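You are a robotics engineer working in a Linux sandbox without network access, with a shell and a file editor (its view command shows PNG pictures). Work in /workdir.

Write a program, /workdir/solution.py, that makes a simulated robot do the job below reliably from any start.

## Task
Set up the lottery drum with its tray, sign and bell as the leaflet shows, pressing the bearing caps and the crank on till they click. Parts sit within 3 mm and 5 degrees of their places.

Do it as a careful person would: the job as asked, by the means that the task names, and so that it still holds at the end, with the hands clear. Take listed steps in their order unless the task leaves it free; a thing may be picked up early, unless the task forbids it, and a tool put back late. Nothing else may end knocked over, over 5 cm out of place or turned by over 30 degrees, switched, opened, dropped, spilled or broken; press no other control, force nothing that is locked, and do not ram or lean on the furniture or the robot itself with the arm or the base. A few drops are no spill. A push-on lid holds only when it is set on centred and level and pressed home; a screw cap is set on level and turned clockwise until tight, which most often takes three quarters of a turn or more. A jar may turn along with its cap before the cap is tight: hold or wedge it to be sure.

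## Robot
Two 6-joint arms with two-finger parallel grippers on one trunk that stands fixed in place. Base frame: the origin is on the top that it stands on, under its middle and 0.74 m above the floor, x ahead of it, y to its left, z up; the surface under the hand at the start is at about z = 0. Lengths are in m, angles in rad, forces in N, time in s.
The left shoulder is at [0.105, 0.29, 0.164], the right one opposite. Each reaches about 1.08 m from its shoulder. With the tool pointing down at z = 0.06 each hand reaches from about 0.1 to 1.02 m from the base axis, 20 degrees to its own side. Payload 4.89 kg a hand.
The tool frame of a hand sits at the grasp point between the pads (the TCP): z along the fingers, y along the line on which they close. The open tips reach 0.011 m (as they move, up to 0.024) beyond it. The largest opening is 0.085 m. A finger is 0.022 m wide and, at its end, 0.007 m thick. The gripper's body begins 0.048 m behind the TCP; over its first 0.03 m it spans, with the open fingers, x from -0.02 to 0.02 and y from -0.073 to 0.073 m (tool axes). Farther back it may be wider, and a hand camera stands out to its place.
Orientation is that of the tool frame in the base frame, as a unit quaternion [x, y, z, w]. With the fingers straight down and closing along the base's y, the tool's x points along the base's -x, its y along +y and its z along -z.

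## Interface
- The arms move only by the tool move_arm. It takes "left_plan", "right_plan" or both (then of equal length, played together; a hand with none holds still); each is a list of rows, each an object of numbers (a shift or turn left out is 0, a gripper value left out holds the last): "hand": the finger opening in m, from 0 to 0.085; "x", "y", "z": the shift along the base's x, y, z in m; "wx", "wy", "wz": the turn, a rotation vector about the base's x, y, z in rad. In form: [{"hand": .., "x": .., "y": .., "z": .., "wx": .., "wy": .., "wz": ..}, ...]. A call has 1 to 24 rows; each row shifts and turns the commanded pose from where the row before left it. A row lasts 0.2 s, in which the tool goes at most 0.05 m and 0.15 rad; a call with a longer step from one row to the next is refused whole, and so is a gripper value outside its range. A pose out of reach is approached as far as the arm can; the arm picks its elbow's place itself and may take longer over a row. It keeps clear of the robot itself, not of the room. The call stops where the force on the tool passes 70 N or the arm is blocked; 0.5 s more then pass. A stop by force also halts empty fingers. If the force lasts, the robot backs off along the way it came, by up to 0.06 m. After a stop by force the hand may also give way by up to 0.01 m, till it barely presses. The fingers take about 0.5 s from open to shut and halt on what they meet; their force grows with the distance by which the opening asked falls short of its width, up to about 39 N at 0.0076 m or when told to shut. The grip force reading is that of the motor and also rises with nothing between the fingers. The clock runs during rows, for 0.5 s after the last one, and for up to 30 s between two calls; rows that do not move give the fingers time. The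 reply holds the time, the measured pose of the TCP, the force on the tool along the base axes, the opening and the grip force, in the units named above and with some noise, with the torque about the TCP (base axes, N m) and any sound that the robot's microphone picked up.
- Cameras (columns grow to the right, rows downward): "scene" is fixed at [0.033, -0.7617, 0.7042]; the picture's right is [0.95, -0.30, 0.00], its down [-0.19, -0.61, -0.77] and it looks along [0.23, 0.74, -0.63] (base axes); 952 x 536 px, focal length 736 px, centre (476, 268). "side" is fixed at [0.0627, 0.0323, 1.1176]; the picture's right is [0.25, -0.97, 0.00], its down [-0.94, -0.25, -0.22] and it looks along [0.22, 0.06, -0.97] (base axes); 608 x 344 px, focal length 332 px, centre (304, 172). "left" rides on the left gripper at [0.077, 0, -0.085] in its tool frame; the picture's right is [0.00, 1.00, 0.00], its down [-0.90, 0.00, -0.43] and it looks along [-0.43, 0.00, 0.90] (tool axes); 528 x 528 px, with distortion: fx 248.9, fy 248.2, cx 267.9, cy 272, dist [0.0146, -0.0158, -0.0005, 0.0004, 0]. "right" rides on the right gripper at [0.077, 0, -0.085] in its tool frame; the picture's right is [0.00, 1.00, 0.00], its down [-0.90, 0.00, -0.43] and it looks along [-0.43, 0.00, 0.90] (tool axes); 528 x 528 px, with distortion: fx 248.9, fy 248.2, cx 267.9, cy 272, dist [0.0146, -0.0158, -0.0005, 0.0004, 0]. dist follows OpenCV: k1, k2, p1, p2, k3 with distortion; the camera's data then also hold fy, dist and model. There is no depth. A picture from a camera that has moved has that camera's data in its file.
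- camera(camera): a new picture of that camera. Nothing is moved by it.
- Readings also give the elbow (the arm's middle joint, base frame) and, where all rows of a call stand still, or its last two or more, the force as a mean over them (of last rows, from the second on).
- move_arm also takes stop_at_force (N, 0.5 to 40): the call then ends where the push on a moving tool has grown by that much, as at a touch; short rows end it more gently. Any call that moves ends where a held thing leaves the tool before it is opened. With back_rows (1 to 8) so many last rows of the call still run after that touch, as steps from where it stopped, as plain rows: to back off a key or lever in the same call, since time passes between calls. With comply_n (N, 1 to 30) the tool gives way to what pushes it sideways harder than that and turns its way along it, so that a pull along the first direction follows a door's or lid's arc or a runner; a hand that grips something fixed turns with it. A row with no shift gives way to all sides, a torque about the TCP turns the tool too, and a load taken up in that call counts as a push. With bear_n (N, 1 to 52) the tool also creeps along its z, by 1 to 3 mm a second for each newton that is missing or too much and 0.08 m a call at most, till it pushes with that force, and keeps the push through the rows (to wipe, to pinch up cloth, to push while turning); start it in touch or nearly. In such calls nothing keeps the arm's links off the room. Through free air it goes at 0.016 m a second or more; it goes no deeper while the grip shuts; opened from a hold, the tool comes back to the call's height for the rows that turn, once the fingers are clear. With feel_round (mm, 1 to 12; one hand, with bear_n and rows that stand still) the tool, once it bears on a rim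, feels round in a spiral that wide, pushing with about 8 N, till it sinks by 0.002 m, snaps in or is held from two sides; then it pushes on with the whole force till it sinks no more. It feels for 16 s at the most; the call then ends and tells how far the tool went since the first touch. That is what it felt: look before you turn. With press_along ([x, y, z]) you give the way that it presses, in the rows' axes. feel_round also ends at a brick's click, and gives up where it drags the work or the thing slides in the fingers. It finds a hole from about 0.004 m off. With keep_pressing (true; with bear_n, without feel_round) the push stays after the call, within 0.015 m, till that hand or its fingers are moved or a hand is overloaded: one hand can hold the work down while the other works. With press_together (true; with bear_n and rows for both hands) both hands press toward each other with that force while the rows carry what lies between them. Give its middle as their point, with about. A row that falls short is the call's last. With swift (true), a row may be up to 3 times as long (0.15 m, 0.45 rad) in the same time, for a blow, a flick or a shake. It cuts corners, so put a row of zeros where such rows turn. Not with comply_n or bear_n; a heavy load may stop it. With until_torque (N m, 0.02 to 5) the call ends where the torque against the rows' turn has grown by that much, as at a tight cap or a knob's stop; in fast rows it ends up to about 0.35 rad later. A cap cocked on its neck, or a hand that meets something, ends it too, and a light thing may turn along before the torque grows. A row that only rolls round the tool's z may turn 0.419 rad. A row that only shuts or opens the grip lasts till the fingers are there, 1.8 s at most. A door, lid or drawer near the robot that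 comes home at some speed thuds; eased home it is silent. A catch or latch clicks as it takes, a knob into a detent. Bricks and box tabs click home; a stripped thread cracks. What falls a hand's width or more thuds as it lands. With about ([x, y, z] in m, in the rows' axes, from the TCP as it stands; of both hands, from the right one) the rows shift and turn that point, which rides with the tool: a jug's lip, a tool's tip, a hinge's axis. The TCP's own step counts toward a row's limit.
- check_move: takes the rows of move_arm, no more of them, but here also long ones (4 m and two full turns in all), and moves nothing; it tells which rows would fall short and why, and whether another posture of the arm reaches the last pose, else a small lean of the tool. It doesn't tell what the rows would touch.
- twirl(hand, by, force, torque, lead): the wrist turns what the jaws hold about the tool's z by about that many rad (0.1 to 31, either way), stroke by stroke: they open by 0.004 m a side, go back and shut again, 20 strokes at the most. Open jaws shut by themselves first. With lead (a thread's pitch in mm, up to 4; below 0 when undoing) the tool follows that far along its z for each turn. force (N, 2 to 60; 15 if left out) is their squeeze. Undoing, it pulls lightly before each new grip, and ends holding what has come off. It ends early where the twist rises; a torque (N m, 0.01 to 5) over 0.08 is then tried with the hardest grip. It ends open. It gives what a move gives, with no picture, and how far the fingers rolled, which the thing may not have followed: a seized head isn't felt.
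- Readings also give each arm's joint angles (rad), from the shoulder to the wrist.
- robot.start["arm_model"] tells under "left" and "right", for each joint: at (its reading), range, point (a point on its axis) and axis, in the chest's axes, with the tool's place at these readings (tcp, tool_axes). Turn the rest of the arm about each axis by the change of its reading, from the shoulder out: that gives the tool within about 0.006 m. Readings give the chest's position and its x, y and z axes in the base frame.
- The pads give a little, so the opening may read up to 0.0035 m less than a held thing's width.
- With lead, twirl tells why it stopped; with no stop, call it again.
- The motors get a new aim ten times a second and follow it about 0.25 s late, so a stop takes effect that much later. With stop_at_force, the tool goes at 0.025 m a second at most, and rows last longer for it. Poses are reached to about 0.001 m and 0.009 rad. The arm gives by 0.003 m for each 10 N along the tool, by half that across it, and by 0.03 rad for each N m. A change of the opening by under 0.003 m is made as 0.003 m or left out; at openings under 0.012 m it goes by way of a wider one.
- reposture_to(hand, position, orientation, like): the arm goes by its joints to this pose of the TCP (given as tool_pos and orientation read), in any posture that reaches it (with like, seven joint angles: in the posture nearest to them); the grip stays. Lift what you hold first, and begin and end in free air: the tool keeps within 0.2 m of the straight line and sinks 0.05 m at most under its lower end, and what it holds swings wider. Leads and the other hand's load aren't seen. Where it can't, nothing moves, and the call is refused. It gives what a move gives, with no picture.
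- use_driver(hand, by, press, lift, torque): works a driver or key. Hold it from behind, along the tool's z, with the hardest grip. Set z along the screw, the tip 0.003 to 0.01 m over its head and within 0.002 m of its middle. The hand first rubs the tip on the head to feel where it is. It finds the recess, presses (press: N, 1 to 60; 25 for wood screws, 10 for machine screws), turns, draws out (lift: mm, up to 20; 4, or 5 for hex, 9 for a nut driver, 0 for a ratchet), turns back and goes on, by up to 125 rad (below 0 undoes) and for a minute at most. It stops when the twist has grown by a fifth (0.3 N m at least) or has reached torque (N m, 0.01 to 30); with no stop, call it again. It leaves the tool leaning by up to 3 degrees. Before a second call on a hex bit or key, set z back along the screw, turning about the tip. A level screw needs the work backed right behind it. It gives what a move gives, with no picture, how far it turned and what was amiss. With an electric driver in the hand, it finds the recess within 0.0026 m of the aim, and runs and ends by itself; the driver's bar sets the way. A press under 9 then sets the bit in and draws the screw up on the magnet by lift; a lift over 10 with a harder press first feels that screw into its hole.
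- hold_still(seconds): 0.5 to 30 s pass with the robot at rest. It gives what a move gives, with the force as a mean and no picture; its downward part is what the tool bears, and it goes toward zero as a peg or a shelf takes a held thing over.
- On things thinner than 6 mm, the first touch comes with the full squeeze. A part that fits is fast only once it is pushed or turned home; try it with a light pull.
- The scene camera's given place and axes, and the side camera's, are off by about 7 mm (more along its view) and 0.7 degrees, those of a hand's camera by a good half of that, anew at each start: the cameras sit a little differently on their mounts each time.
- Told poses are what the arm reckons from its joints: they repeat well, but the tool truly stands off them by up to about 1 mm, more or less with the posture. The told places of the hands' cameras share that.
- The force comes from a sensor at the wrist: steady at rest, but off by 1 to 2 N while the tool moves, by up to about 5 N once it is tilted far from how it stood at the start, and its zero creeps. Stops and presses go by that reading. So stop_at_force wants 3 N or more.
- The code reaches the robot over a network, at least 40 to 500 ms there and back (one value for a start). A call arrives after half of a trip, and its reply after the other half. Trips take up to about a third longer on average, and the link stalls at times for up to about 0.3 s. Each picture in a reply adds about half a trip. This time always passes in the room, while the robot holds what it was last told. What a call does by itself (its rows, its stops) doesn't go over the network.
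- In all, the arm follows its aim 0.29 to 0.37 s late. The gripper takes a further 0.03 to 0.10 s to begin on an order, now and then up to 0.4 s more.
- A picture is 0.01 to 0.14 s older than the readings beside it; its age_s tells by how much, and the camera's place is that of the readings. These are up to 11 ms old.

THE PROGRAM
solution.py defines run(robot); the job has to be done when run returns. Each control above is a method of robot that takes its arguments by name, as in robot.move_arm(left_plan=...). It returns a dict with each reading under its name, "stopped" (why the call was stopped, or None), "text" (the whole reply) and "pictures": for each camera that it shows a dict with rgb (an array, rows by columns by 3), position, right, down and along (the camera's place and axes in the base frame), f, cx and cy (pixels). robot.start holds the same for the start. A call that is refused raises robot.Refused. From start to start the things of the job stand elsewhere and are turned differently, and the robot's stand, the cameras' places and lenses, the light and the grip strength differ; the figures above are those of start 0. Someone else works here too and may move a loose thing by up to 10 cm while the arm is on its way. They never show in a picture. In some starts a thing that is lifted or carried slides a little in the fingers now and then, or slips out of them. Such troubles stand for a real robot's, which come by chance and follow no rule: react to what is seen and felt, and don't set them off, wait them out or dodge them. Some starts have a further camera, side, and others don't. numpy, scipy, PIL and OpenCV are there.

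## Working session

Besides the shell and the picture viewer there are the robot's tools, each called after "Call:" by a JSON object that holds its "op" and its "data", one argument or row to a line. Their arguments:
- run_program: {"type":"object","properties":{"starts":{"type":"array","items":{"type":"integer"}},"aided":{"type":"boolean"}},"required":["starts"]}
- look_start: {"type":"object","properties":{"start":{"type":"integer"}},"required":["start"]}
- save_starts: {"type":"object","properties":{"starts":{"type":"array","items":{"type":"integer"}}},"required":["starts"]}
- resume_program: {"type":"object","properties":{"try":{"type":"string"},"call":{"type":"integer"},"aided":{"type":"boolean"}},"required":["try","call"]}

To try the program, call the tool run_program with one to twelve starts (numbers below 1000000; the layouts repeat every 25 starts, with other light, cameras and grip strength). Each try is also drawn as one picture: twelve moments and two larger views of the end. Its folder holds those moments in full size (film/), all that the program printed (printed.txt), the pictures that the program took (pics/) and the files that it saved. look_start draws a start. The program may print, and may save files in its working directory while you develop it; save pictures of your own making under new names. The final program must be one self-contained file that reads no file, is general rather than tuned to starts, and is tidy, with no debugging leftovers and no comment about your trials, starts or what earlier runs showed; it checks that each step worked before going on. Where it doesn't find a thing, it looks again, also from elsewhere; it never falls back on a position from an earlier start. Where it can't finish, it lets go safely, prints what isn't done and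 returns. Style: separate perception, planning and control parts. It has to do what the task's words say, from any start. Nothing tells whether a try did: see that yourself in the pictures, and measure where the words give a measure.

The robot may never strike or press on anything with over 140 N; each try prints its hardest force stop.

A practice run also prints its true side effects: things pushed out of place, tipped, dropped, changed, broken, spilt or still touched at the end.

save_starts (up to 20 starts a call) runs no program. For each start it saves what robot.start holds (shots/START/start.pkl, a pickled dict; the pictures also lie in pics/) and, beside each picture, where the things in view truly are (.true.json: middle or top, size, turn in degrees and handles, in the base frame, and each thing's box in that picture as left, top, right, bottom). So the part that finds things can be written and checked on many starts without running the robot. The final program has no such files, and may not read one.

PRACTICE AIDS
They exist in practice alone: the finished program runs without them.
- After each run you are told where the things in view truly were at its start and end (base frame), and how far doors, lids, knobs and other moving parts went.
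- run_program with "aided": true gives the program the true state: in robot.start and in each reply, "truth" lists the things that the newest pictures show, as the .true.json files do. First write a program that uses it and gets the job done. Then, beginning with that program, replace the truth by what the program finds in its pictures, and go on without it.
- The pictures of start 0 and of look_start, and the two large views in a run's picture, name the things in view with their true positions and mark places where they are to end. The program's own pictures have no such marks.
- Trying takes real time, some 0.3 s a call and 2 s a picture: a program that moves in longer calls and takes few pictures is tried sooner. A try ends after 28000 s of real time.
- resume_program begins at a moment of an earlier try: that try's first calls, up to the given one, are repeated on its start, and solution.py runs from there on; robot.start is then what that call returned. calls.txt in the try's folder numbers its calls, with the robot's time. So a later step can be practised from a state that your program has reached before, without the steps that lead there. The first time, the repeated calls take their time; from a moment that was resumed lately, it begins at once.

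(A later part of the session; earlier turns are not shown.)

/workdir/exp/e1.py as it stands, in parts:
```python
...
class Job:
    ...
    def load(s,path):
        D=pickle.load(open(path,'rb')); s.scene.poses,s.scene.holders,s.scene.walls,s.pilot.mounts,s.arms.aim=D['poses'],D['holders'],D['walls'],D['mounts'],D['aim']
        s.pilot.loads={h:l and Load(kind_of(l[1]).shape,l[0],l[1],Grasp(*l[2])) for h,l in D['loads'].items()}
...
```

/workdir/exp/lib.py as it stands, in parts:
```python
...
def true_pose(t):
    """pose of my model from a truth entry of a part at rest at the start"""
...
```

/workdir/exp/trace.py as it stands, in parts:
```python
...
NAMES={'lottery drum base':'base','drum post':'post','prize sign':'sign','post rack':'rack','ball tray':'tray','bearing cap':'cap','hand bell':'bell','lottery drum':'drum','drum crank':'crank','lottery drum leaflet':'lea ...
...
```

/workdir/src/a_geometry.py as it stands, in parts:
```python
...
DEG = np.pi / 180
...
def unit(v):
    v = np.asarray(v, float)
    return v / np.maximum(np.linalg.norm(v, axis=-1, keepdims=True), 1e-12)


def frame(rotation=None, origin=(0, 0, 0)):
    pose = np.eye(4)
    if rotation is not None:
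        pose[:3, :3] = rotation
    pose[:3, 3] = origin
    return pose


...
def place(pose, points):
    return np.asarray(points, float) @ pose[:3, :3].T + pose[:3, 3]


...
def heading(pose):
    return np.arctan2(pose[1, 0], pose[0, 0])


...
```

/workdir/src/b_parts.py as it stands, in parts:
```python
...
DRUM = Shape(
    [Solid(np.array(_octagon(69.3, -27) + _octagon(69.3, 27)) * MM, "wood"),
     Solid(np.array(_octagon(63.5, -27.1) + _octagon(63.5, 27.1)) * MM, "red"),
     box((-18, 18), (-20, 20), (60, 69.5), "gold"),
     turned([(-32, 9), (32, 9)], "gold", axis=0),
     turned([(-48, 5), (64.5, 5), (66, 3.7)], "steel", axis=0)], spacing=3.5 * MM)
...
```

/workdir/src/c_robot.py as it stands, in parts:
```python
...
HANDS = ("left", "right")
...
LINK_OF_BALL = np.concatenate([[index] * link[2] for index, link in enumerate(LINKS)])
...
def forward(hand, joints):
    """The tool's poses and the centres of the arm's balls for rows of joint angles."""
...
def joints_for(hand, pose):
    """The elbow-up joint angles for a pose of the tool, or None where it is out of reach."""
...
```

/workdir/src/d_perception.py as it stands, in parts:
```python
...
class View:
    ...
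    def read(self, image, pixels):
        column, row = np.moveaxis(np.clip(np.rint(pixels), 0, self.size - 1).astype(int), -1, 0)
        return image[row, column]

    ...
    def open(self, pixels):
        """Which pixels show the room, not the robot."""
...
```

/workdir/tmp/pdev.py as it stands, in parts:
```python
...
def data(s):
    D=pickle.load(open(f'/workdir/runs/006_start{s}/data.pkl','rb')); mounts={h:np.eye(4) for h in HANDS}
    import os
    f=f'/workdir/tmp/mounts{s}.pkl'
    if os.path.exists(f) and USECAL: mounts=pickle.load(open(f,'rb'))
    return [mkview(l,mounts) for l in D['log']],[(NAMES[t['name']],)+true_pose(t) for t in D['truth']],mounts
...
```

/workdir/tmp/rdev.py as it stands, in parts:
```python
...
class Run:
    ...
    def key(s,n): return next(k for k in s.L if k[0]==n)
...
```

View /workdir/tmp/o.png

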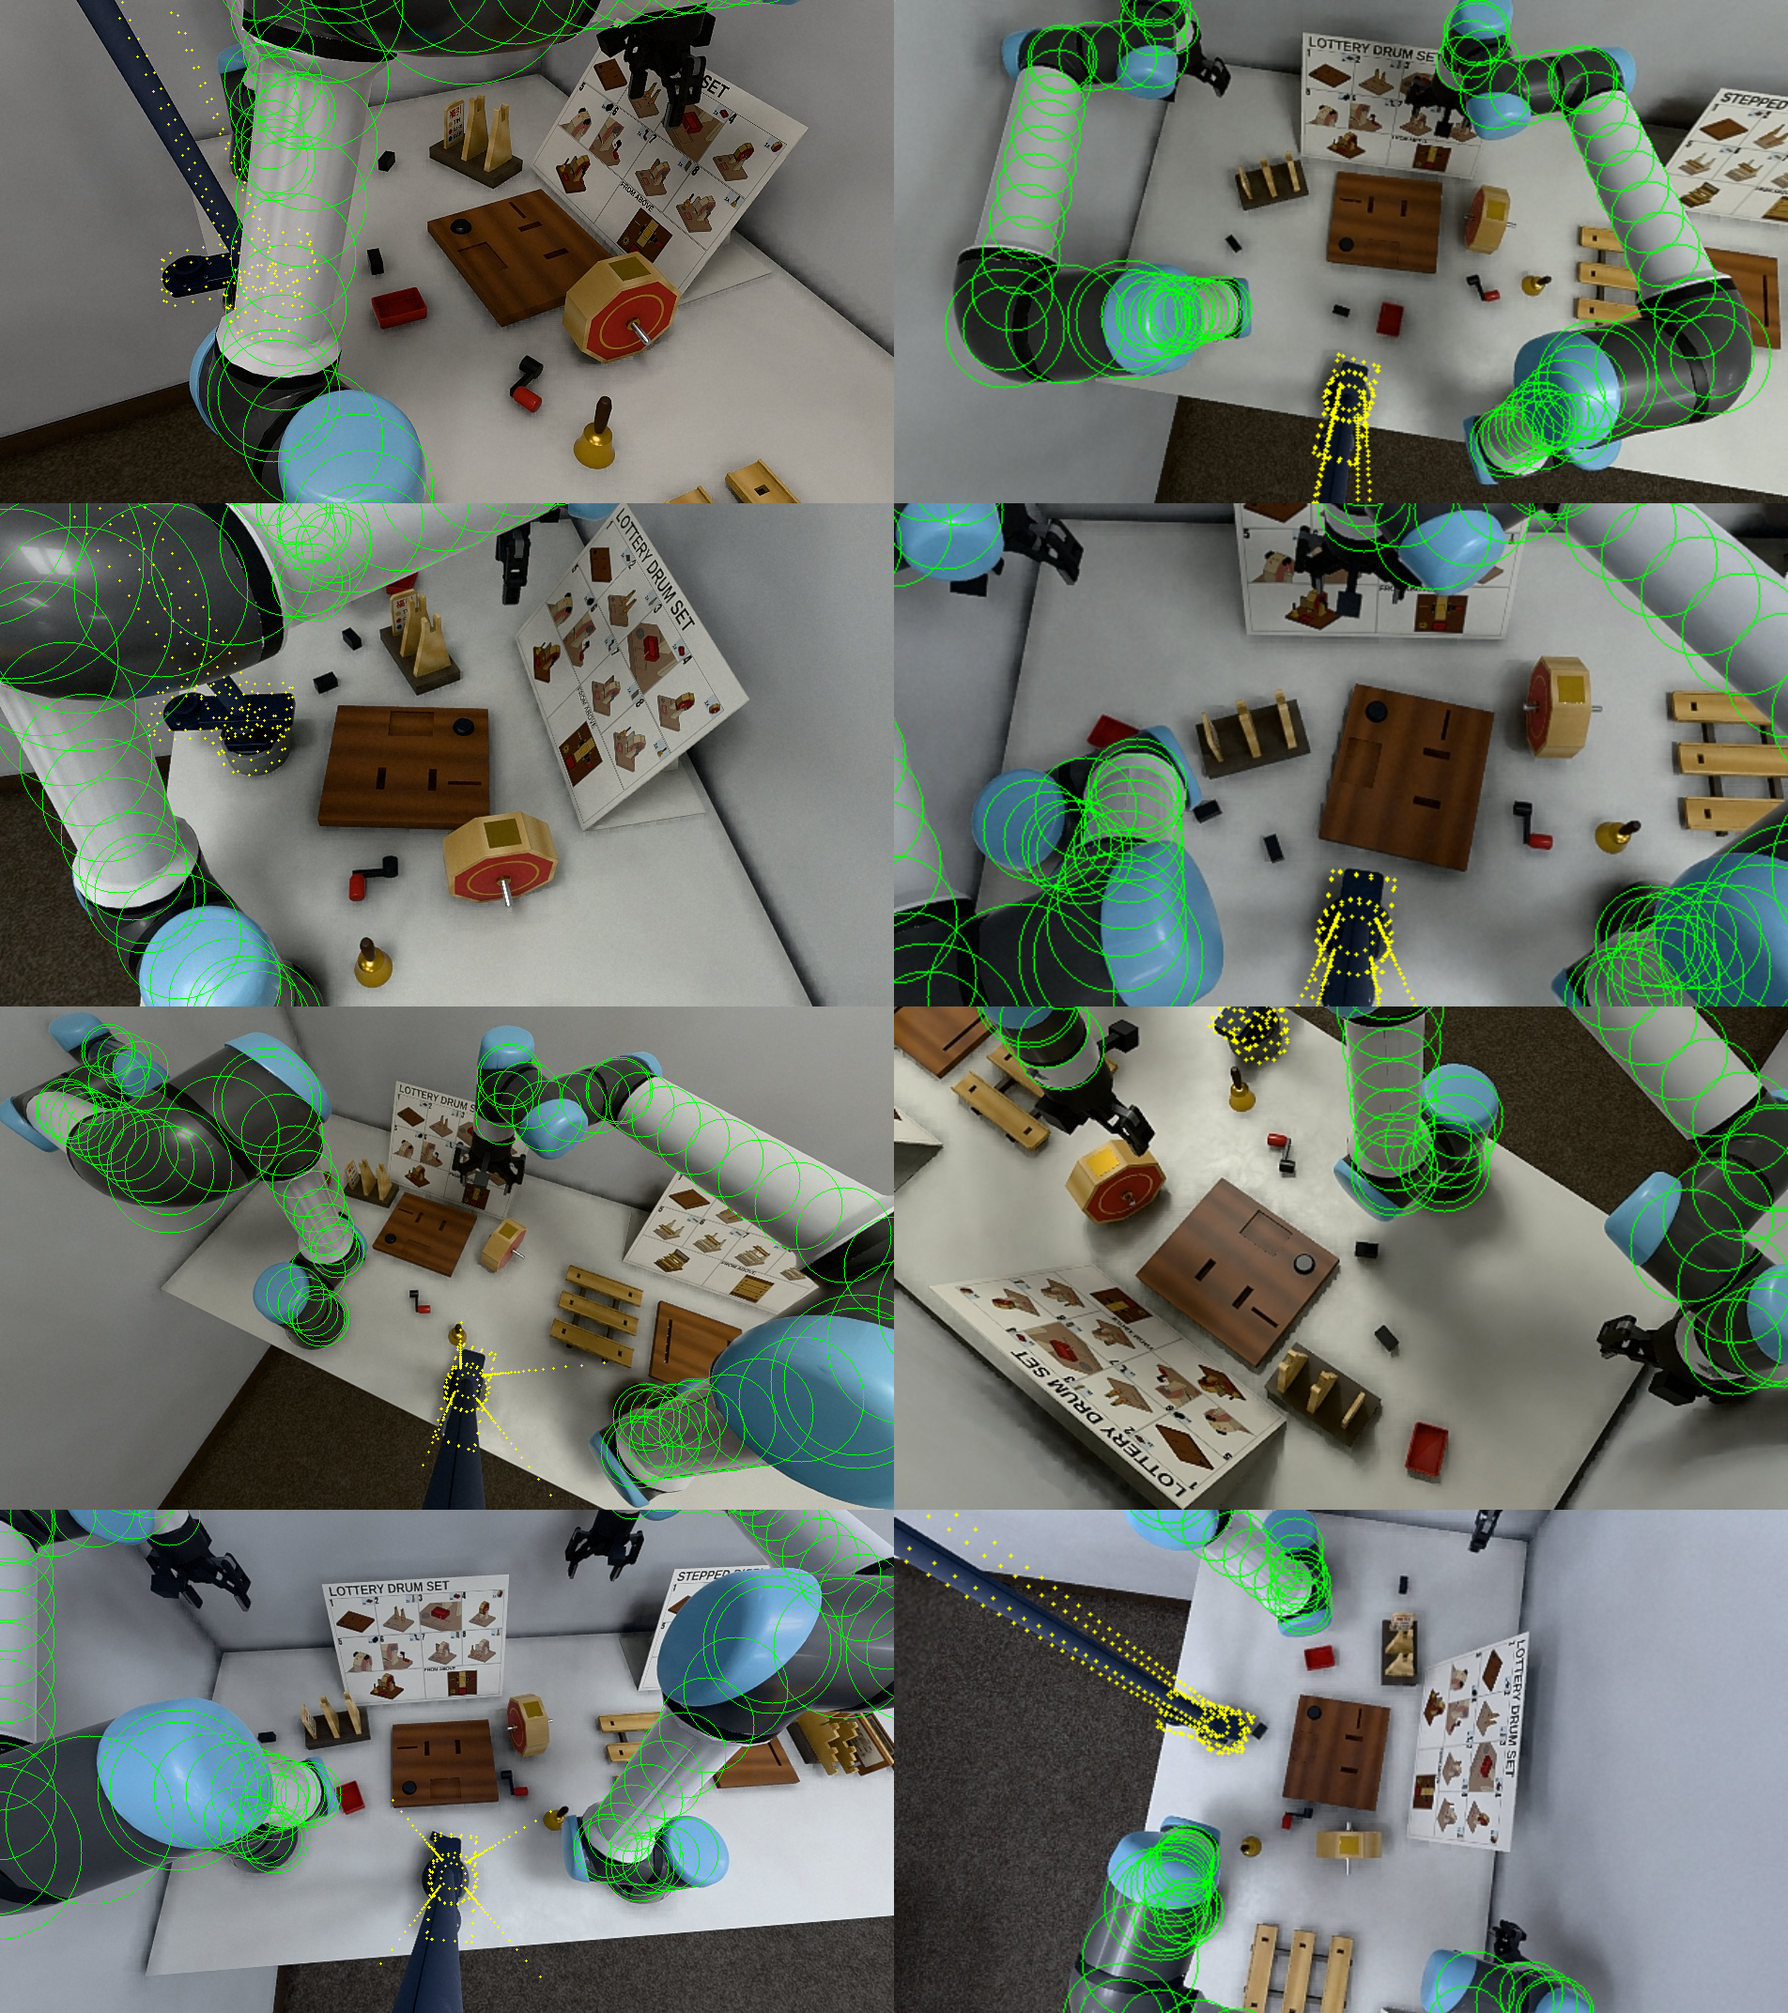

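```bash
cd /workdir && cat > tmp/t32.py <<'EOF'
exec(open('/workdir/tmp/rdev.py').read())
for s in range(12):
    st=pickle.load(open(f'/workdir/shots/{s}/start.pkl','rb')); D=pickle.load(open(f'/workdir/runs/006_start{s+25}/data.pkl','rb'))
    T=[(NAMES[t['name']],)+true_pose(t) for t in D['truth']]
    print(s,'leaflet',[(p[:2,3].round(2),round(heading(p)/DEG)) for n,sh,p in T if n=='leaflet'],'base',[(p[:2,3].round(2),round(heading(p)/DEG)) for n,sh,p in T if n=='base'])
    st2=pickle.load(open(f'/workdir/shots/{s+25}/start.pkl','rb')) if os.path.exists(f'/workdir/shots/{s+25}') else st
    for h in HANDS:
        pans=np.arange(-1.5,1.6,.05); q=np.array([[p,0,1.5,1.5,1.57,0] for p in pans]); B=forward(h,q)[1][:,LINK_OF_BALL<=3]
        out=[]
        for n,sh,p in T:
            pts=place(p,sh.probes); d=np.linalg.norm(B[:,7:,None]-pts,axis=3).min(axis=(1,2))-0.085
            if d.min()<0.02: out.append('%s %.3f pan %.2f..%.2f'%(n,d.min(),pans[d<0.02].min(),pans[d<0.02].max()))
        print('    ',h,'pan0 %.2f/%.2f'%(st[h+'_joint angles'][0],st2[h+'_joint angles'][0]),np.round(st[h+'_tool_pos'],2),out)
EOF
python tmp/t32.py
```

```text
0 leaflet [(array([0.64, 0.05]), 6)] base [(array([0.41, 0.01]), -82)]
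     left pan0 -0.33/-0.33 [0.51 0.43 0.27] []
     right pan0 0.44/0.44 [ 0.56 -0.04  0.27] []
1 leaflet [(array([0.59, 0.03]), 11)] base [(array([ 0.34, -0.02]), 87)]
     left pan0 -0.33/-0.33 [0.4  0.39 0.34] ['sign -0.005 pan -1.05..-0.25']
     right pan0 0.62/0.62 [0.47 0.04 0.3 ] []
2 leaflet [(array([0.62, 0.06]), 10)] base [(array([0.3 , 0.07]), -91)]
     left pan0 -0.53/-0.53 [0.43 0.48 0.29] []
     right pan0 0.74/0.74 [0.38 0.06 0.3 ] []
3 leaflet [(array([0.56, 0.05]), 7)] base [(array([ 0.24, -0.05]), 176)]
     left pan0 -0.58/-0.58 [0.34 0.44 0.3 ] []
     right pan0 0.74/0.74 [0.38 0.06 0.29] ['bell -0.016 pan -1.50..-0.55']
4 leaflet [(array([0.61, 0.04]), 7)] base [(array([ 0.37, -0.  ]), -77)]
     left pan0 -0.27/-0.27 [0.51 0.4  0.27] ['sign 0.001 pan -1.30..-0.60']
     right pan0 0.38/0.38 [ 0.56 -0.08  0.29] ['bell -0.002 pan -1.50..-0.80']
5 leaflet [(array([0.64, 0.2 ]), -8)] base [(array([0.4 , 0.22]), -97)]
     left pan0 -1.27/-1.27 [0.31 0.79 0.25] []
     right pan0 0.75/0.75 [0.38 0.06 0.29] []
6 leaflet [(array([0.6, 0. ]), -1)] base [(array([ 0.25, -0.02]), -168)]
     left pan0 -0.38/-0.38 [0.39 0.41 0.32] []
     right pan0 0.59/0.59 [0.48 0.02 0.33] ['bell -0.005 pan -1.45..-0.60']
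7 leaflet [(array([0.56, 0.1 ]), 9)] base [(array([0.28, 0.03]), -82)]
     left pan0 -0.47/-0.47 [0.43 0.45 0.34] []
     right pan0 0.01/0.01 [ 0.65 -0.28  0.27] ['bell 0.005 pan -0.80..-0.15']
8 leaflet [(array([0.61, 0.1 ]), 8)] base [(array([0.28, 0.07]), -159)]
     left pan0 -0.63/-0.63 [0.5  0.57 0.29] []
     right pan0 0.65/0.65 [0.47 0.06 0.27] []
9 leaflet [(array([ 0.62, -0.1 ]), -6)] base [(array([ 0.2 , -0.06]), 73)]
     left pan0 -0.23/-0.23 [0.42 0.37 0.32] []
     right pan0 0.01/0.01 [ 0.51 -0.28  0.27] ['bell -0.014 pan -1.50..-0.30']
10 leaflet [(array([ 0.58, -0.03]), 7)] base [(array([ 0.3, -0. ]), -13)]
     left pan0 -0.59/-0.59 [0.34 0.45 0.25] []
     right pan0 0.01/0.01 [ 0.51 -0.28  0.27] ['bell 0.003 pan -0.55..0.10']
11 leaflet [(array([0.62, 0.  ]), -2)] base [(array([0.33, 0.02]), -179)]
     left pan0 -0.47/-0.47 [0.56 0.52 0.26] []
     right pan0 0.71/0.71 [0.39 0.04 0.35] ['bell -0.002 pan -1.35..-0.55']
```

```bash
cd /workdir && cat > tmp/t31.py <<'EOF'
exec(open('/workdir/tmp/rdev.py').read())
R=Run(18,3)
l=R.L[R.key(196)]; P=l['poses']; print([ (t['name'],t['centre'],t['yaw'],t['foot_top_z']) for t in l['truth'] if 'drum'==NAMES.get(t['name'])])
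r=l['read']; q=np.delete(r['right_joint angles'],2); q=joints_for('right',frame(Rotation.from_quat(r['right_orientation']).as_matrix(),r['right_tool_pos'])); T,B=forward('right',q)
pts=place(P['drum'],np.vstack([DRUM.corners,DRUM.edge_points,DRUM.skin]))
pan=q[0]; aside=np.array([-np.sin(pan),np.cos(pan),0]); B=B[0]
e=B[LINK_OF_BALL==5]; a=unit(e[-1]-e[0]); n=np.cross(aside,a)
for k in range(26,37):
    d=np.linalg.norm(pts-B[k],axis=1); v=pts[d.argmin()]-B[k]; print(k,LINK_OF_BALL[k],'%.4f'%d.min(),'along/aside/n',(np.array([v@a,v@aside,v@n])*1000).round())
print(r['right_wrist_force'],r['right_tool_pos'],(P['cap 1'][:3,3]))
EOF
python tmp/t31.py; grep -n "fell short" -B3 -A3 runs/018_start4/printed.txt | cut -c1-200; sed -n 365,373p runs/018_start4/calls.txt
```

```text
[('lottery drum', [0.228, -0.08, 0.117], -94.0, [0.043, 0.191])]
26 5 0.1763 along/aside/n [162. -16.  67.]
27 5 0.1373 along/aside/n [118. -16.  67.]
28 5 0.1012 along/aside/n [ 82. -12.  58.]
29 5 0.0659 along/aside/n [53. -4. 39.]
30 6 0.0659 along/aside/n [53. -4. 39.]
31 6 0.0790 along/aside/n [ 61. -41.  28.]
32 6 0.1068 along/aside/n [ 64. -82.  24.]
33 6 0.1418 along/aside/n [  64. -124.   24.]
34 7 0.1418 along/aside/n [  64. -124.   24.]
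35 7 0.1476 along/aside/n [  41. -124.   69.]
36 7 0.1671 along/aside/n [  40. -119.  111.]
[-0.3, 0.4, 1.1] [0.1036, 0.1281, 0.035] [0.1  0.14 0.  ]
184- 366  793s    between fingers 0.66 [ 0.6  0.  -0.9 -0.  -1.2  0. ]
185- 368  795s    between fingers 0.65 [ 0.5  0.  -0.7 -0.  -1.6  0. ]
186- 369  798s press_crank right [ 0.42 -0.04  0.12] -77deg [0.39 0.08 0.13] 103deg
187: 371  804s   ! go_over: the right hand did not get there (it fell short)
188: 371  804s  ! press_crank: the right hand did not get there (it fell short)
189:crank: the right hand did not get there (it fell short).
190- 372  806s press_crank right [ 0.42 -0.04  0.12] -77deg [0.39 0.08 0.13] 103deg
191- 382  828s    in hand 0.56/0.65 bias [ 0.5  0.  -0.7 -0.  -1.6  0. ] diff [-0.1 -0.   0.2 -0.  -0.2  0. ] px 0.13 taken [0. 0. 0. 0. 0. 0.] w 20.8
192- 382  828s    truth-model in tool [-0.7 -0.5  0.4] tilt 91
365 792.6 s move_arm
366 793.0 s camera
367 795.1 s move_arm
368 795.6 s camera
369 798.5 s move_arm
370 799.4 s check_move
371 804.2 s move_arm
372 805.7 s move_arm
373 806.5 s check_move
```

```bash
cd /workdir && ls && wc -l src/*.py exp/trace.py tmp/rdev.py && cat src/a_geometry.py src/b_parts.py
```

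```text
build.py
exp
pics
runs
shots
solution.py
src
src_bak1
src_bak2
start0
tmp
   230 src/a_geometry.py
   126 src/b_parts.py
   105 src/c_robot.py
   464 src/d_perception.py
   382 src/e_planning.py
   244 src/f_control.py
   188 src/g_lookout.py
   203 src/h_fitter.py
   146 src/i_job.py
   128 exp/trace.py
    18 tmp/rdev.py
  2234 total
"""Sets up the lottery drum: posts, tray, drum, bearing caps, crank, sign, bell.

The file has five parts: geometry and the parts' shapes, perception, planning,
control, and the job itself.  Lengths are in metres, poses are 4x4 matrices.
"""
import contextlib
import functools
import itertools
import re
from collections import namedtuple

import cv2
import numpy as np
from scipy.spatial import ConvexHull
from scipy.spatial.transform import Rotation

# =============================================================================
# Geometry
# =============================================================================

MM = 0.001
DEG = np.pi / 180
X, Y, Z = np.eye(3)


def first(entry):
    """What a score or cost with its subject is sorted by."""
    return entry[0]


def unit(v):
    v = np.asarray(v, float)
    return v / np.maximum(np.linalg.norm(v, axis=-1, keepdims=True), 1e-12)


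def frame(rotation=None, origin=(0, 0, 0)):
    pose = np.eye(4)
    if rotation is not None:
        pose[:3, :3] = rotation
    pose[:3, 3] = origin
    return pose


def shift(x=0.0, y=0.0, z=0.0):
    return frame(None, (x, y, z))


def turn(vector, about=(0, 0, 0)):
    """The pose that turns by a rotation vector about a point."""
    rotation = cv2.Rodrigues(np.asarray(vector, float))[0]
    return frame(rotation, about - rotation @ np.asarray(about, float))


def twist(six):
    """The pose of a shift (first three numbers) and a turn (last three)."""
    return shift(*six[:3]) @ turn(six[3:])


def inverse(pose):
    return frame(pose[:3, :3].T, -pose[:3, :3].T @ pose[:3, 3])


def place(pose, points):
    return np.asarray(points, float) @ pose[:3, :3].T + pose[:3, 3]


def rotation_between(start, end):
    """The rotation vector, in the outer axes, from one pose to another."""
    return Rotation.from_matrix(end[:3, :3] @ start[:3, :3].T).as_rotvec()


def gap(one, other):
    """Distance and angle between two poses."""
    return np.linalg.norm(one[:3, 3] - other[:3, 3]), np.linalg.norm(rotation_between(one, other))


def heading(pose):
    return np.arctan2(pose[1, 0], pose[0, 0])


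def slant(pose):
    """How far a pose's z axis is from pointing straight down."""
    return np.arccos(np.clip(-pose[2, 2], -1, 1))


def wrap(angle):
    return (angle + np.pi) % (2 * np.pi) - np.pi


class Solid:
    """A convex body of one colour: its corners, face planes and edges."""

    def __init__(self, corners, colour=None):
        self.corners = np.asarray(corners, float)
        self.colour = colour
        hull = ConvexHull(self.corners)
        planes = hull.equations
        _, distinct = np.unique(np.round(planes, 5) + 0.0, axis=0, return_index=True)
        self.normals, self.offsets = planes[distinct, :3], planes[distinct, 3]
        self.triangles = self.corners[hull.simplices]
        self.triangle_normals = planes[:, :3]
        self.edges = []
        for i, neighbours in enumerate(hull.neighbors):
            for k, j in enumerate(neighbours):
                if i < j and planes[i, :3] @ planes[j, :3] < 0.9999:
                    a, b = self.corners[np.delete(hull.simplices[i], k)]
                    self.edges.append((a, b, planes[i, :3], planes[j, :3]))

    def distance(self, points):
        """Signed distance to the nearest face plane; never more than the true distance."""
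        return (points @ self.normals.T + self.offsets).max(axis=-1)

    def crossed(self, points, eye):
        """Which of the sight lines from the points to the eye pass through the body."""
        at_point = points @ self.normals.T + self.offsets + 0.15 * MM
        at_eye = self.normals @ eye + self.offsets + 0.15 * MM
        slope = at_point - at_eye
        share = at_point / np.where(np.abs(slope) < 1e-12, 1e-12, slope)
        enters = np.where(slope >= 0, share, 0.0).max(axis=1)
        leaves = np.where(slope < 0, share, 1.0).min(axis=1)
        return np.maximum(enters, 0.0) < np.minimum(leaves, 1.0)


def box(xs, ys, zs, colour=None):
    """A box from its ranges in millimetres."""
    return Solid(np.array(list(itertools.product(xs, ys, zs)), float) * MM, colour)


def plate(outline, thickness, colour):
    """A flat piece in the x-z plane from its outline in millimetres."""
    return Solid(np.array([(x, y, z) for x, z in outline for y in (-thickness / 2, thickness / 2)]) * MM, colour)


def turned(profile, colour, axis=2, centre=(0, 0, 0), sides=24):
    """A body of revolution from (place along the axis, radius) pairs in millimetres."""
    angles = (np.arange(sides) + 0.5) * 2 * np.pi / sides
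    corners = np.array([(r * np.cos(a), r * np.sin(a), h) for h, r in profile for a in angles])
    return Solid((np.roll(corners, axis + 1, axis=1) + centre) * MM, colour)


def outline(points, normal):
    """The edges of a closed line, in millimetres, drawn on or cut into a face."""
    points = np.asarray(points, float) * MM
    return [(a, b, normal, normal) for a, b in zip(points, np.roll(points, -1, axis=0))]


def rectangle(x, y, width, depth, z):
    return outline([(x + i * width / 2, y + j * depth / 2, z) for i, j in ((-1, -1), (1, -1), (1, 1), (-1, 1))], Z)


class Shape:
    """A rigid thing made of solids, with sample points on its edges and its surface."""

    def __init__(self, solids, lines=(), spacing=2.5 * MM):
        self.solids, self.lines = solids, lines
        self.corners = np.vstack([solid.corners for solid in solids])
        self.low, self.high = self.corners.min(axis=0), self.corners.max(axis=0)
        self.centre = (self.low + self.high) / 2
        self.radius = np.linalg.norm(self.corners - self.centre, axis=1).max()
        self._sample_edges(spacing)
        self._sample_surface(spacing)
        points = np.vstack([self.corners, self.edge_points, self.skin] + [solid.corners.mean(axis=0) for solid in solids])
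        self.probes = points[np.unique(np.round(points / (6 * MM)), axis=0, return_index=True)[1]]

    def _buried(self, points, owner, depth):
        others = [solid.distance(points) < -depth for solid in self.solids if solid is not owner]
        return np.any(others, axis=0) if others else np.zeros(len(points), bool)

    def _sample_edges(self, spacing):
        rows, self.edge_colours = [], []
        sources = [(solid, edge) for solid in self.solids for edge in solid.edges]
        for solid, (a, b, left, right) in sources + [(None, line) for line in self.lines]:
            length = np.linalg.norm(b - a)
            if length < 0.4 * spacing:
                continue
            count = max(1, int(length / spacing))
            points = a + (np.arange(count)[:, None] + 0.5) / count * (b - a)
            rounded = solid is not None and left @ right > np.cos(35 * DEG)
            if solid is not None:
                points = points[~self._buried(points, solid, -0.01 * MM)]
            rows += [np.r_[point, unit(b - a), left, right, rounded] for point in points]
            self.edge_colours += [solid.colour if solid else ""] * len(points)
        rows = np.array(rows)
        self.edge_points, self.edge_ways = rows[:, 0:3], rows[:, 3:6]
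        self.edge_faces, self.edge_rounded = (rows[:, 6:9], rows[:, 9:12]), rows[:, 12] > 0
        self.edge_colours = np.array(self.edge_colours)

    def _sample_surface(self, spacing):
        random = np.random.default_rng(0)
        points, normals, colours = [], [], []
        for solid in self.solids:
            a, b, c = solid.triangles.transpose(1, 0, 2)
            areas = np.linalg.norm(np.cross(b - a, c - a), axis=1) / 2
            count = int(areas.sum() / (1.6 * spacing) ** 2) + 4
            picks = np.searchsorted(np.cumsum(areas), (np.arange(count) + 0.5) / count * areas.sum())
            found = np.einsum("nk,nkd->nd", random.dirichlet(np.ones(3), count), solid.triangles[picks])
            keep = ~self._buried(found, solid, -0.01 * MM)
            points.append(found[keep])
            normals.append(solid.triangle_normals[picks][keep])
            colours += [solid.colour] * int(keep.sum())
        self.skin, self.skin_normals, self.skin_colours = np.vstack(points), np.vstack(normals), np.array(colours)

    def distance(self, points):
        return np.min([solid.distance(points) for solid in self.solids], axis=0)

    def within(self, points, reach):
        """Which points lie within reach of the bounding box."""
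        return np.all((points > self.low - reach) & (points < self.high + reach), axis=-1)

    def hides(self, points, eye):
        """Which points the shape hides from an eye; a solid that holds the eye hides nothing."""
        sights = unit(points - eye)
        aside = np.linalg.norm(np.cross(sights, self.centre - eye), axis=1)
        near, hidden = np.flatnonzero(aside < self.radius), np.zeros(len(points), bool)
        for solid in self.solids if len(near) else []:
            if solid.distance(eye) > 6 * MM:
                hidden[near] |= solid.crossed(points[near], eye)
        return hidden


def joined(*pieces):
    """One shape out of several, each given with its pose."""
    solids = [Solid(place(pose, solid.corners), solid.colour) for shape, pose in pieces for solid in shape.solids]
    lines = [(*place(pose, line[:2]), *(line[2:] @ pose[:3, :3].T)) for shape, pose in pieces for line in shape.lines]
    return Shape(solids, lines, spacing=4 * MM)


def room_among(points, bodies):
    """How far each point is from the nearest of some things, given as shapes and poses; at most a metre."""
    return np.min([np.ones(len(points))] + [shape.distance(place(inverse(pose), points)) for shape, pose in bodies], axis=0)

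# =============================================================================
# The kit: shapes in millimetres.  The base's x runs along the axle to the crank.
# =============================================================================

BASE_TOP = 22.0
POST_X, AXLE_Y, AXLE_Z = 39.0, 35.0, 117.0
POST_HEIGHT = 116.0
SIGN_AT, TRAY_AT, BELL_AT = (-88.0, 40.0), (0.0, -74.0), (-85.0, -68.0)
RACK_TOP, RACK_PITCH = 24.0, 55.0
CRANK_THROW = 46.0


def _octagon(apothem, x):
    radius = apothem / np.cos(22.5 * DEG)
    return [(x, radius * np.cos(a), radius * np.sin(a)) for a in (22.5 + 45 * np.arange(8)) * DEG]


def _on_leaflet(corners, colour, proud=0.2):
    """A patch of print, given along and up the leaning sheet."""
    sheet = shift(-96.5 * MM, 0, 2 * MM) @ turn(30 * DEG * Y)
    return Solid(place(sheet, np.array([(x, -u, v) for u, v in corners for x in (-proud, 3.0)]) * MM), colour)


BASE = Shape(
    [box((-125, 125), (-110, 110), (0, BASE_TOP), "brown"),
     turned([(BASE_TOP, 17.5), (29.5, 16), (31, 14)], "black", centre=(*BELL_AT, 0))],
    rectangle(-POST_X, AXLE_Y, 13, 41, BASE_TOP) + rectangle(POST_X, AXLE_Y, 13, 41, BASE_TOP)
    + rectangle(*SIGN_AT, 51, 7, BASE_TOP) + rectangle(*TRAY_AT, 72, 52, BASE_TOP), spacing=4 * MM)
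POST = Shape(
    [plate([(-34, 0), (34, 0), (15, 91), (-15, 91)], 12, "wood"),
     plate([(-20, -16), (20, -16), (20, 0), (-20, 0)], 12, "wood")]
    + [plate([(5.5 * s, 91), (15 * s, 91), (15 * s, 114.5), (13.5 * s, POST_HEIGHT), (7.5 * s, POST_HEIGHT),
              (5.5 * s, 113)], 12, "wood") for s in (-1, 1)])
SIGN = Shape(
    [plate([(-25, -14), (25, -14), (25, 81), (20, 86), (-20, 86), (-25, 81)], 6, "card")],
    [edge for s in (-1, 1) for edge in outline([(-22, 3 * s, 5), (22, 3 * s, 5), (22, 3 * s, 79), (-22, 3 * s, 79)], s * Y)])
RACK = Shape([box((-42.5, 42.5), (-80, 80), (0, RACK_TOP), "rack")], spacing=4 * MM)
RACK_PLACES = {"post 1": shift(0, -RACK_PITCH * MM, RACK_TOP * MM), "post 2": shift(0, 0, RACK_TOP * MM),
               "sign": shift(0, RACK_PITCH * MM, RACK_TOP * MM)}
FULL_RACK = joined((RACK, np.eye(4)), *zip((POST, POST, SIGN), RACK_PLACES.values()))
TRAY = Shape(
    [Solid(np.array([(i * x, j * y, z) for x, y in ((34.8, 22), (32, 24.8)) for i in (-1, 1) for j in (-1, 1)
                     for z in (0.5, 19.6)]) * MM, "red")], rectangle(0, 0, 64.5, 44.5, 19.6))
DRUM = Shape(
    [Solid(np.array(_octagon(69.3, -27) + _octagon(69.3, 27)) * MM, "wood"),
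     Solid(np.array(_octagon(63.5, -27.1) + _octagon(63.5, 27.1)) * MM, "red"),
     box((-18, 18), (-20, 20), (60, 69.5), "gold"),
     turned([(-32, 9), (32, 9)], "gold", axis=0),
     turned([(-48, 5), (64.5, 5), (66, 3.7)], "steel", axis=0)], spacing=3.5 * MM)
CAP = Shape([box((-18.5, 18.5), (-9.5, 9.5), (0, 22), "black")], spacing=2 * MM)
CRANK = Shape(
    [turned([(0, 11), (24, 11)], "black", axis=0),
     box((18, 24), (-6.5, 6.5), (-CRANK_THROW - 6, 0), "black"),
     turned([(24, 8), (28, 11), (53, 11), (56, 9.3)], "red", axis=0, centre=(0, 0, -CRANK_THROW))], spacing=2 * MM)
BELL = Shape(
    [turned([(0, 24.5), (2, 24), (10, 20)], "gold"),
     turned([(10, 20), (34, 16.8), (39, 13.5), (42, 7)], "gold"),
     turned([(42, 5), (78, 8.3), (88, 8.3), (93, 7), (96, 4.8)], "handle")])
LEAFLET = Shape(
    [_on_leaflet([(-210, 0), (210, 0), (210, 303), (-210, 303)], "white", 0.0),
     _on_leaflet([(-198, 216), (-141, 194), (-106, 221), (-163, 243)], "brown"),
     _on_leaflet([(-146, 35), (-90, 13), (-56, 42), (-112, 50)], "brown"),
     _on_leaflet([(63, 13), (91, 13), (91, 81), (63, 81)], "brown"),
     _on_leaflet([(113, 13), (141, 13), (141, 81), (113, 81)], "brown"),
     _on_leaflet([(29, 226), (56, 214), (72, 233), (42, 243)], "red")], spacing=8 * MM)
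# The table to the right of the kit, seen from the leaflet: other work lies there, and the hands keep off it.
NEXT_PLACE = Shape([box((-450, -130), (-900, -385), (0, 32)), box((-110, 100), (-900, -500), (0, 270))], spacing=40 * MM)


# A grip: the point between the pads, the line on which they close, the width there (mm), how far the
# fingertips may go beyond the point (mm, best first), and what the grip costs compared with the best one.
Grip = namedtuple("Grip", "point axis width depths cost")
# A kind of part: its shape, its grips, the turns that leave it looking the same, and the poses it can rest in.
Kind = namedtuple("Kind", "shape grips twins rests")


def _resting(shape, *turns):
    """The poses of a shape lying on z = 0, middle over the origin, after each of some turns."""
    poses = [turn(np.array(vector) * DEG) for vector in turns]
    return [shift(*-place(pose, shape.centre)[:2], -place(pose, shape.corners)[:, 2].min()) @ pose for pose in poses]


SAME, HALF_TURN = np.eye(4), turn(np.pi * Z)
KINDS = {
    "base": Kind(BASE, [], [SAME], [SAME]),
    "leaflet": Kind(LEAFLET, [], [SAME], [SAME]),
    "rack": Kind(RACK, [], [SAME, HALF_TURN], [SAME]),
    "post": Kind(POST, [Grip((0, 0, 94), Y, 12, (20,), 0), Grip((0, 0, 100), X, 30, (8, 4, 1), 0.5)],
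                 [SAME, HALF_TURN], _resting(POST, (90, 0, 0))),
    "sign": Kind(SIGN, [Grip((0, 0, 64), Y, 6, (18,), 0), Grip((0, 0, 66), X, 50, (10, 2, -3, -6), 0.5)],
                 [SAME, HALF_TURN], _resting(SIGN, (90, 0, 0))),
    "tray": Kind(TRAY, [Grip((0, 0, 13), Y, 50, (4, 0), 0), Grip((0, 0, 13), X, 70, (4, 0), 0.4)],
                 [SAME, HALF_TURN], _resting(TRAY, (0, 0, 0), (180, 0, 0), (90, 0, 0), (0, 90, 0))),
    "drum": Kind(DRUM, [Grip((0, 0, 0), X, 54, (-31, -38), 0)],
                 [SAME], _resting(DRUM, *[(45 * k, 0, 0) for k in range(8)])),
    "cap": Kind(CAP, [Grip((0, y, 13), X, 37, (7, 3), abs(y) / 20) for y in (0, -4, 4)] + [Grip((0, 0, 13), Y, 19, (7, 3), 1)],
                [SAME, HALF_TURN], _resting(CAP, (0, 0, 0), (90, 0, 0), (180, 0, 0), (0, 90, 0))),
    "crank": Kind(CRANK, [Grip((41, 0, -CRANK_THROW), Z, 22, (7, 4, 2), 0)],
                  [SAME], _resting(CRANK, (-90, 0, 0), (90, 0, 0))),
    "bell": Kind(BELL, [Grip((0, 0, 78), np.array([np.cos(a), np.sin(a), 0]), 16, (16, 6, 0), 0) for a in np.arange(6) * 30 * DEG],
                 [turn(a * Z) for a in np.arange(4) * 90 * DEG], _resting(BELL, (0, 0, 0), (101.5, 0, 0))),
}


def _seat(x, y, z, quarter_turns=0):
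    return shift(x * MM, y * MM, z * MM) @ turn(quarter_turns * 90 * DEG * Z)


# The leaflet's steps in order: each part's place on the base, over what length it slides in, and from which side.
Step = namedtuple("Step", "seat entry side", defaults=[Z])
STEPS = {
    "post 1": Step(_seat(-POST_X, AXLE_Y, BASE_TOP, 1), 16 * MM),
    "post 2": Step(_seat(POST_X, AXLE_Y, BASE_TOP, 1), 16 * MM),
    "tray": Step(_seat(*TRAY_AT, BASE_TOP - 5), 5 * MM),
    "drum": Step(_seat(0, AXLE_Y, AXLE_Z), 29 * MM),
    "cap 1": Step(_seat(-POST_X, AXLE_Y, 128, 1), 10 * MM),
    "cap 2": Step(_seat(POST_X, AXLE_Y, 128, 1), 10 * MM),
    "crank": Step(_seat(52, AXLE_Y, AXLE_Z), 14 * MM, X),
    "sign": Step(_seat(*SIGN_AT, BASE_TOP), 14 * MM),
    "bell": Step(_seat(*BELL_AT, BASE_TOP), 9 * MM),
}


def kind_of(name):
    return KINDS[name.split()[0]]
```

```bash
cd /workdir && cat src/c_robot.py
```

```text
# =============================================================================
# The robot: its joints, its links as balls and its gripper as solids
# =============================================================================

HANDS = ("left", "right")
OTHER = {"left": "right", "right": "left"}
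MIRROR = {"left": np.array([1.0, -1.0, 1.0, 1.0]), "right": np.ones(4)}
ARM_FOOT = np.array([0.06, -0.42, 0.0])
SHOULDER_HEIGHT, UPPER_ARM, FOREARM, WRIST_LINK, TOOL_LENGTH = 0.164, 0.425, 0.3922, 0.1, 0.242
UPPER_ARM_SIDE, FOREARM_SIDE, WRIST_SIDE = 0.138, 0.007, 0.134
JOINT_LOW = np.array([-2.85, -1.55, 0.25, -1.05, 0.35, -2.92])
JOINT_HIGH = np.array([2.85, 1.85, 2.78, 4.65, 2.79, 2.92])
WIDEST = 0.085
DOWN = np.diag([-1.0, 1.0, -1.0, 1.0])
CAMERA = shift(0.077, 0, -0.085) @ turn(-25.5 * DEG * Y) @ turn(90 * DEG * Z)

# Balls along the arm: from which joint to which, how many, their radius, and how far the robot keeps off them.
LINKS = ((0, 0, 1, 0.08, 0.012), (0, 1, 4, 0.066, 0.022), (1, 2, 3, 0.066, 0.022), (2, 3, 9, 0.056, 0.024),
         (3, 4, 3, 0.066, 0.042), (4, 5, 10, 0.047, 0.016), (5, 6, 4, 0.05, 0.008), (6, 7, 3, 0.05, 0.008),
         (7, 8, 3, 0.046, 0.008))
LINK_OF_BALL = np.concatenate([[index] * link[2] for index, link in enumerate(LINKS)])
BALL_RADII, BALL_MARGINS = np.array([link[3:] for link in LINKS])[LINK_OF_BALL].T


def mirrored(hand, poses):
    return poses * MIRROR[hand] * MIRROR[hand][:, None]


def forward(hand, joints):
    """The tool's poses and the centres of the arm's balls for rows of joint angles."""
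    pan, lift, bend, pitch, yaw, roll = np.atleast_2d(joints).T[:, :, None]
    ahead, aside = np.cos(pan) * X + np.sin(pan) * Y, np.cos(pan) * Y - np.sin(pan) * X

    def leaning(angle):
        return np.sin(angle) * ahead + np.cos(angle) * Z

    link = leaning(lift + bend + np.pi / 2 - pitch)
    along = np.cos(yaw) * aside + np.sin(yaw) * np.cross(aside, link)
    across = -np.cos(roll) * link - np.sin(roll) * np.cross(along, link)
    chain = np.cumsum(np.broadcast_arrays(
        ARM_FOOT, SHOULDER_HEIGHT * Z, UPPER_ARM_SIDE * aside, UPPER_ARM * leaning(lift),
        (FOREARM_SIDE - UPPER_ARM_SIDE) * aside, FOREARM * leaning(lift + bend),
        (WRIST_SIDE - FOREARM_SIDE) * aside, WRIST_LINK * link, 0.075 * along), axis=0)
    poses = np.tile(np.eye(4), (len(pan), 1, 1))
    poses[:, :3] = np.stack([across, np.cross(along, across), along, chain[7] + TOOL_LENGTH * along], axis=2)
    balls = [chain[a] + share * (chain[b] - chain[a]) for a, b, count, *_ in LINKS for share in np.linspace(0, 1, count)]
    return mirrored(hand, poses), np.stack(balls, axis=1) * MIRROR[hand][:3]


def joints_for(hand, pose):
    """The elbow-up joint angles for a pose of the tool, or None where it is out of reach."""
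    pose = mirrored(hand, pose)
    along = pose[:3, 2]
    wrist = pose[:3, 3] - TOOL_LENGTH * along - ARM_FOOT - SHOULDER_HEIGHT * Z
    reach = np.hypot(*wrist[:2])
    if reach < WRIST_SIDE + 0.02:
        return None
    pan = np.arctan2(wrist[1], wrist[0]) - np.arcsin(WRIST_SIDE / reach)
    ahead, aside = np.array([np.cos(pan), np.sin(pan), 0]), np.array([-np.sin(pan), np.cos(pan), 0])
    link = unit(np.cross(along, aside))
    out, up = (wrist - WRIST_LINK * link) @ np.c_[ahead, Z]
    cosine = (out ** 2 + up ** 2 - UPPER_ARM ** 2 - FOREARM ** 2) / (2 * UPPER_ARM * FOREARM)
    if abs(cosine) > 1:
        return None
    bend = np.arccos(cosine)
    lift = np.arctan2(out, up) - np.arctan2(FOREARM * np.sin(bend), UPPER_ARM + FOREARM * cosine)
    pitch = 1.8 + wrap(lift + bend + np.pi / 2 - np.arctan2(link @ ahead, link[2]) - 1.8)
    roll = np.arctan2(-np.cross(along, link) @ pose[:3, 0], -link @ pose[:3, 0])
    joints = np.array([pan, lift, bend, pitch, np.arccos(np.clip(along @ aside, -1, 1)), roll])
    return joints if np.all((joints > JOINT_LOW) & (joints < JOINT_HIGH)) else None


def fingertip(opening):
    """How far the fingertips reach beyond the TCP."""
    return 57.15 * MM * np.sqrt(1 - (opening / 2 / (57.15 * MM) - 0.1045) ** 2) - 32.6 * MM


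@functools.lru_cache(maxsize=None)
def _gripper(opening):
    half, tip = opening / 2, fingertip(opening * MM) / MM
    widest = 61 + 12 * opening / 85
    pieces = (([(half, tip), (half + 7, tip), (half + 13, tip - 9), (half + 13, tip - 42), (half, tip - 42)], 11.2),
              ([(half + 2, tip - 38), (half + 14, tip - 38), (half + 31, tip - 44), (half + 31, tip - 58),
                (half + 2, tip - 58)], 16),
              ([(half + 2, tip - 48), (half + 31, tip - 48), (widest, -62), (widest, -92), (12, -92), (8, -75)], 20))
    solids = [Solid(np.array([(x, side * y, z) for y, z in points for x in (-depth, depth)]) * MM)
              for points, depth in pieces for side in (-1, 1)]
    palm = [(i * x, j * y, z) for x, y, z in ((15, 26, -48), (21, 42, -72), (26, 42, -100)) for i in (-1, 1) for j in (-1, 1)]
    solids += [Solid(np.array(palm) * MM), turned([(-170, 40), (-98, 40)], None, sides=12),
               box((-53, -28), (-18, 18), (-121, -83)), box((35, 99), (-18, 18), (-122, -86))]
    return Shape(solids, spacing=8 * MM)


def gripper(opening):
    return _gripper(int(round(opening / MM)))


MAST = Shape(
    [turned([(0, 52), (52, 52)], None, sides=12), turned([(52, 25), (90, 25)], None, sides=12),
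     box((-118, 77), (-42, 42), (86, 107)),
     Solid(np.array([(x + i, j, z) for x, z in ((0, 100), (-140, 1120)) for i in (-24, 24) for j in (-24, 24)]) * MM)],
    spacing=20 * MM)
ARM_FEET = Shape([turned([(0, 76), (230, 76)], None, centre=ARM_FOOT * MIRROR[hand][:3] / MM, sides=12) for hand in HANDS],
                 spacing=20 * MM)
```

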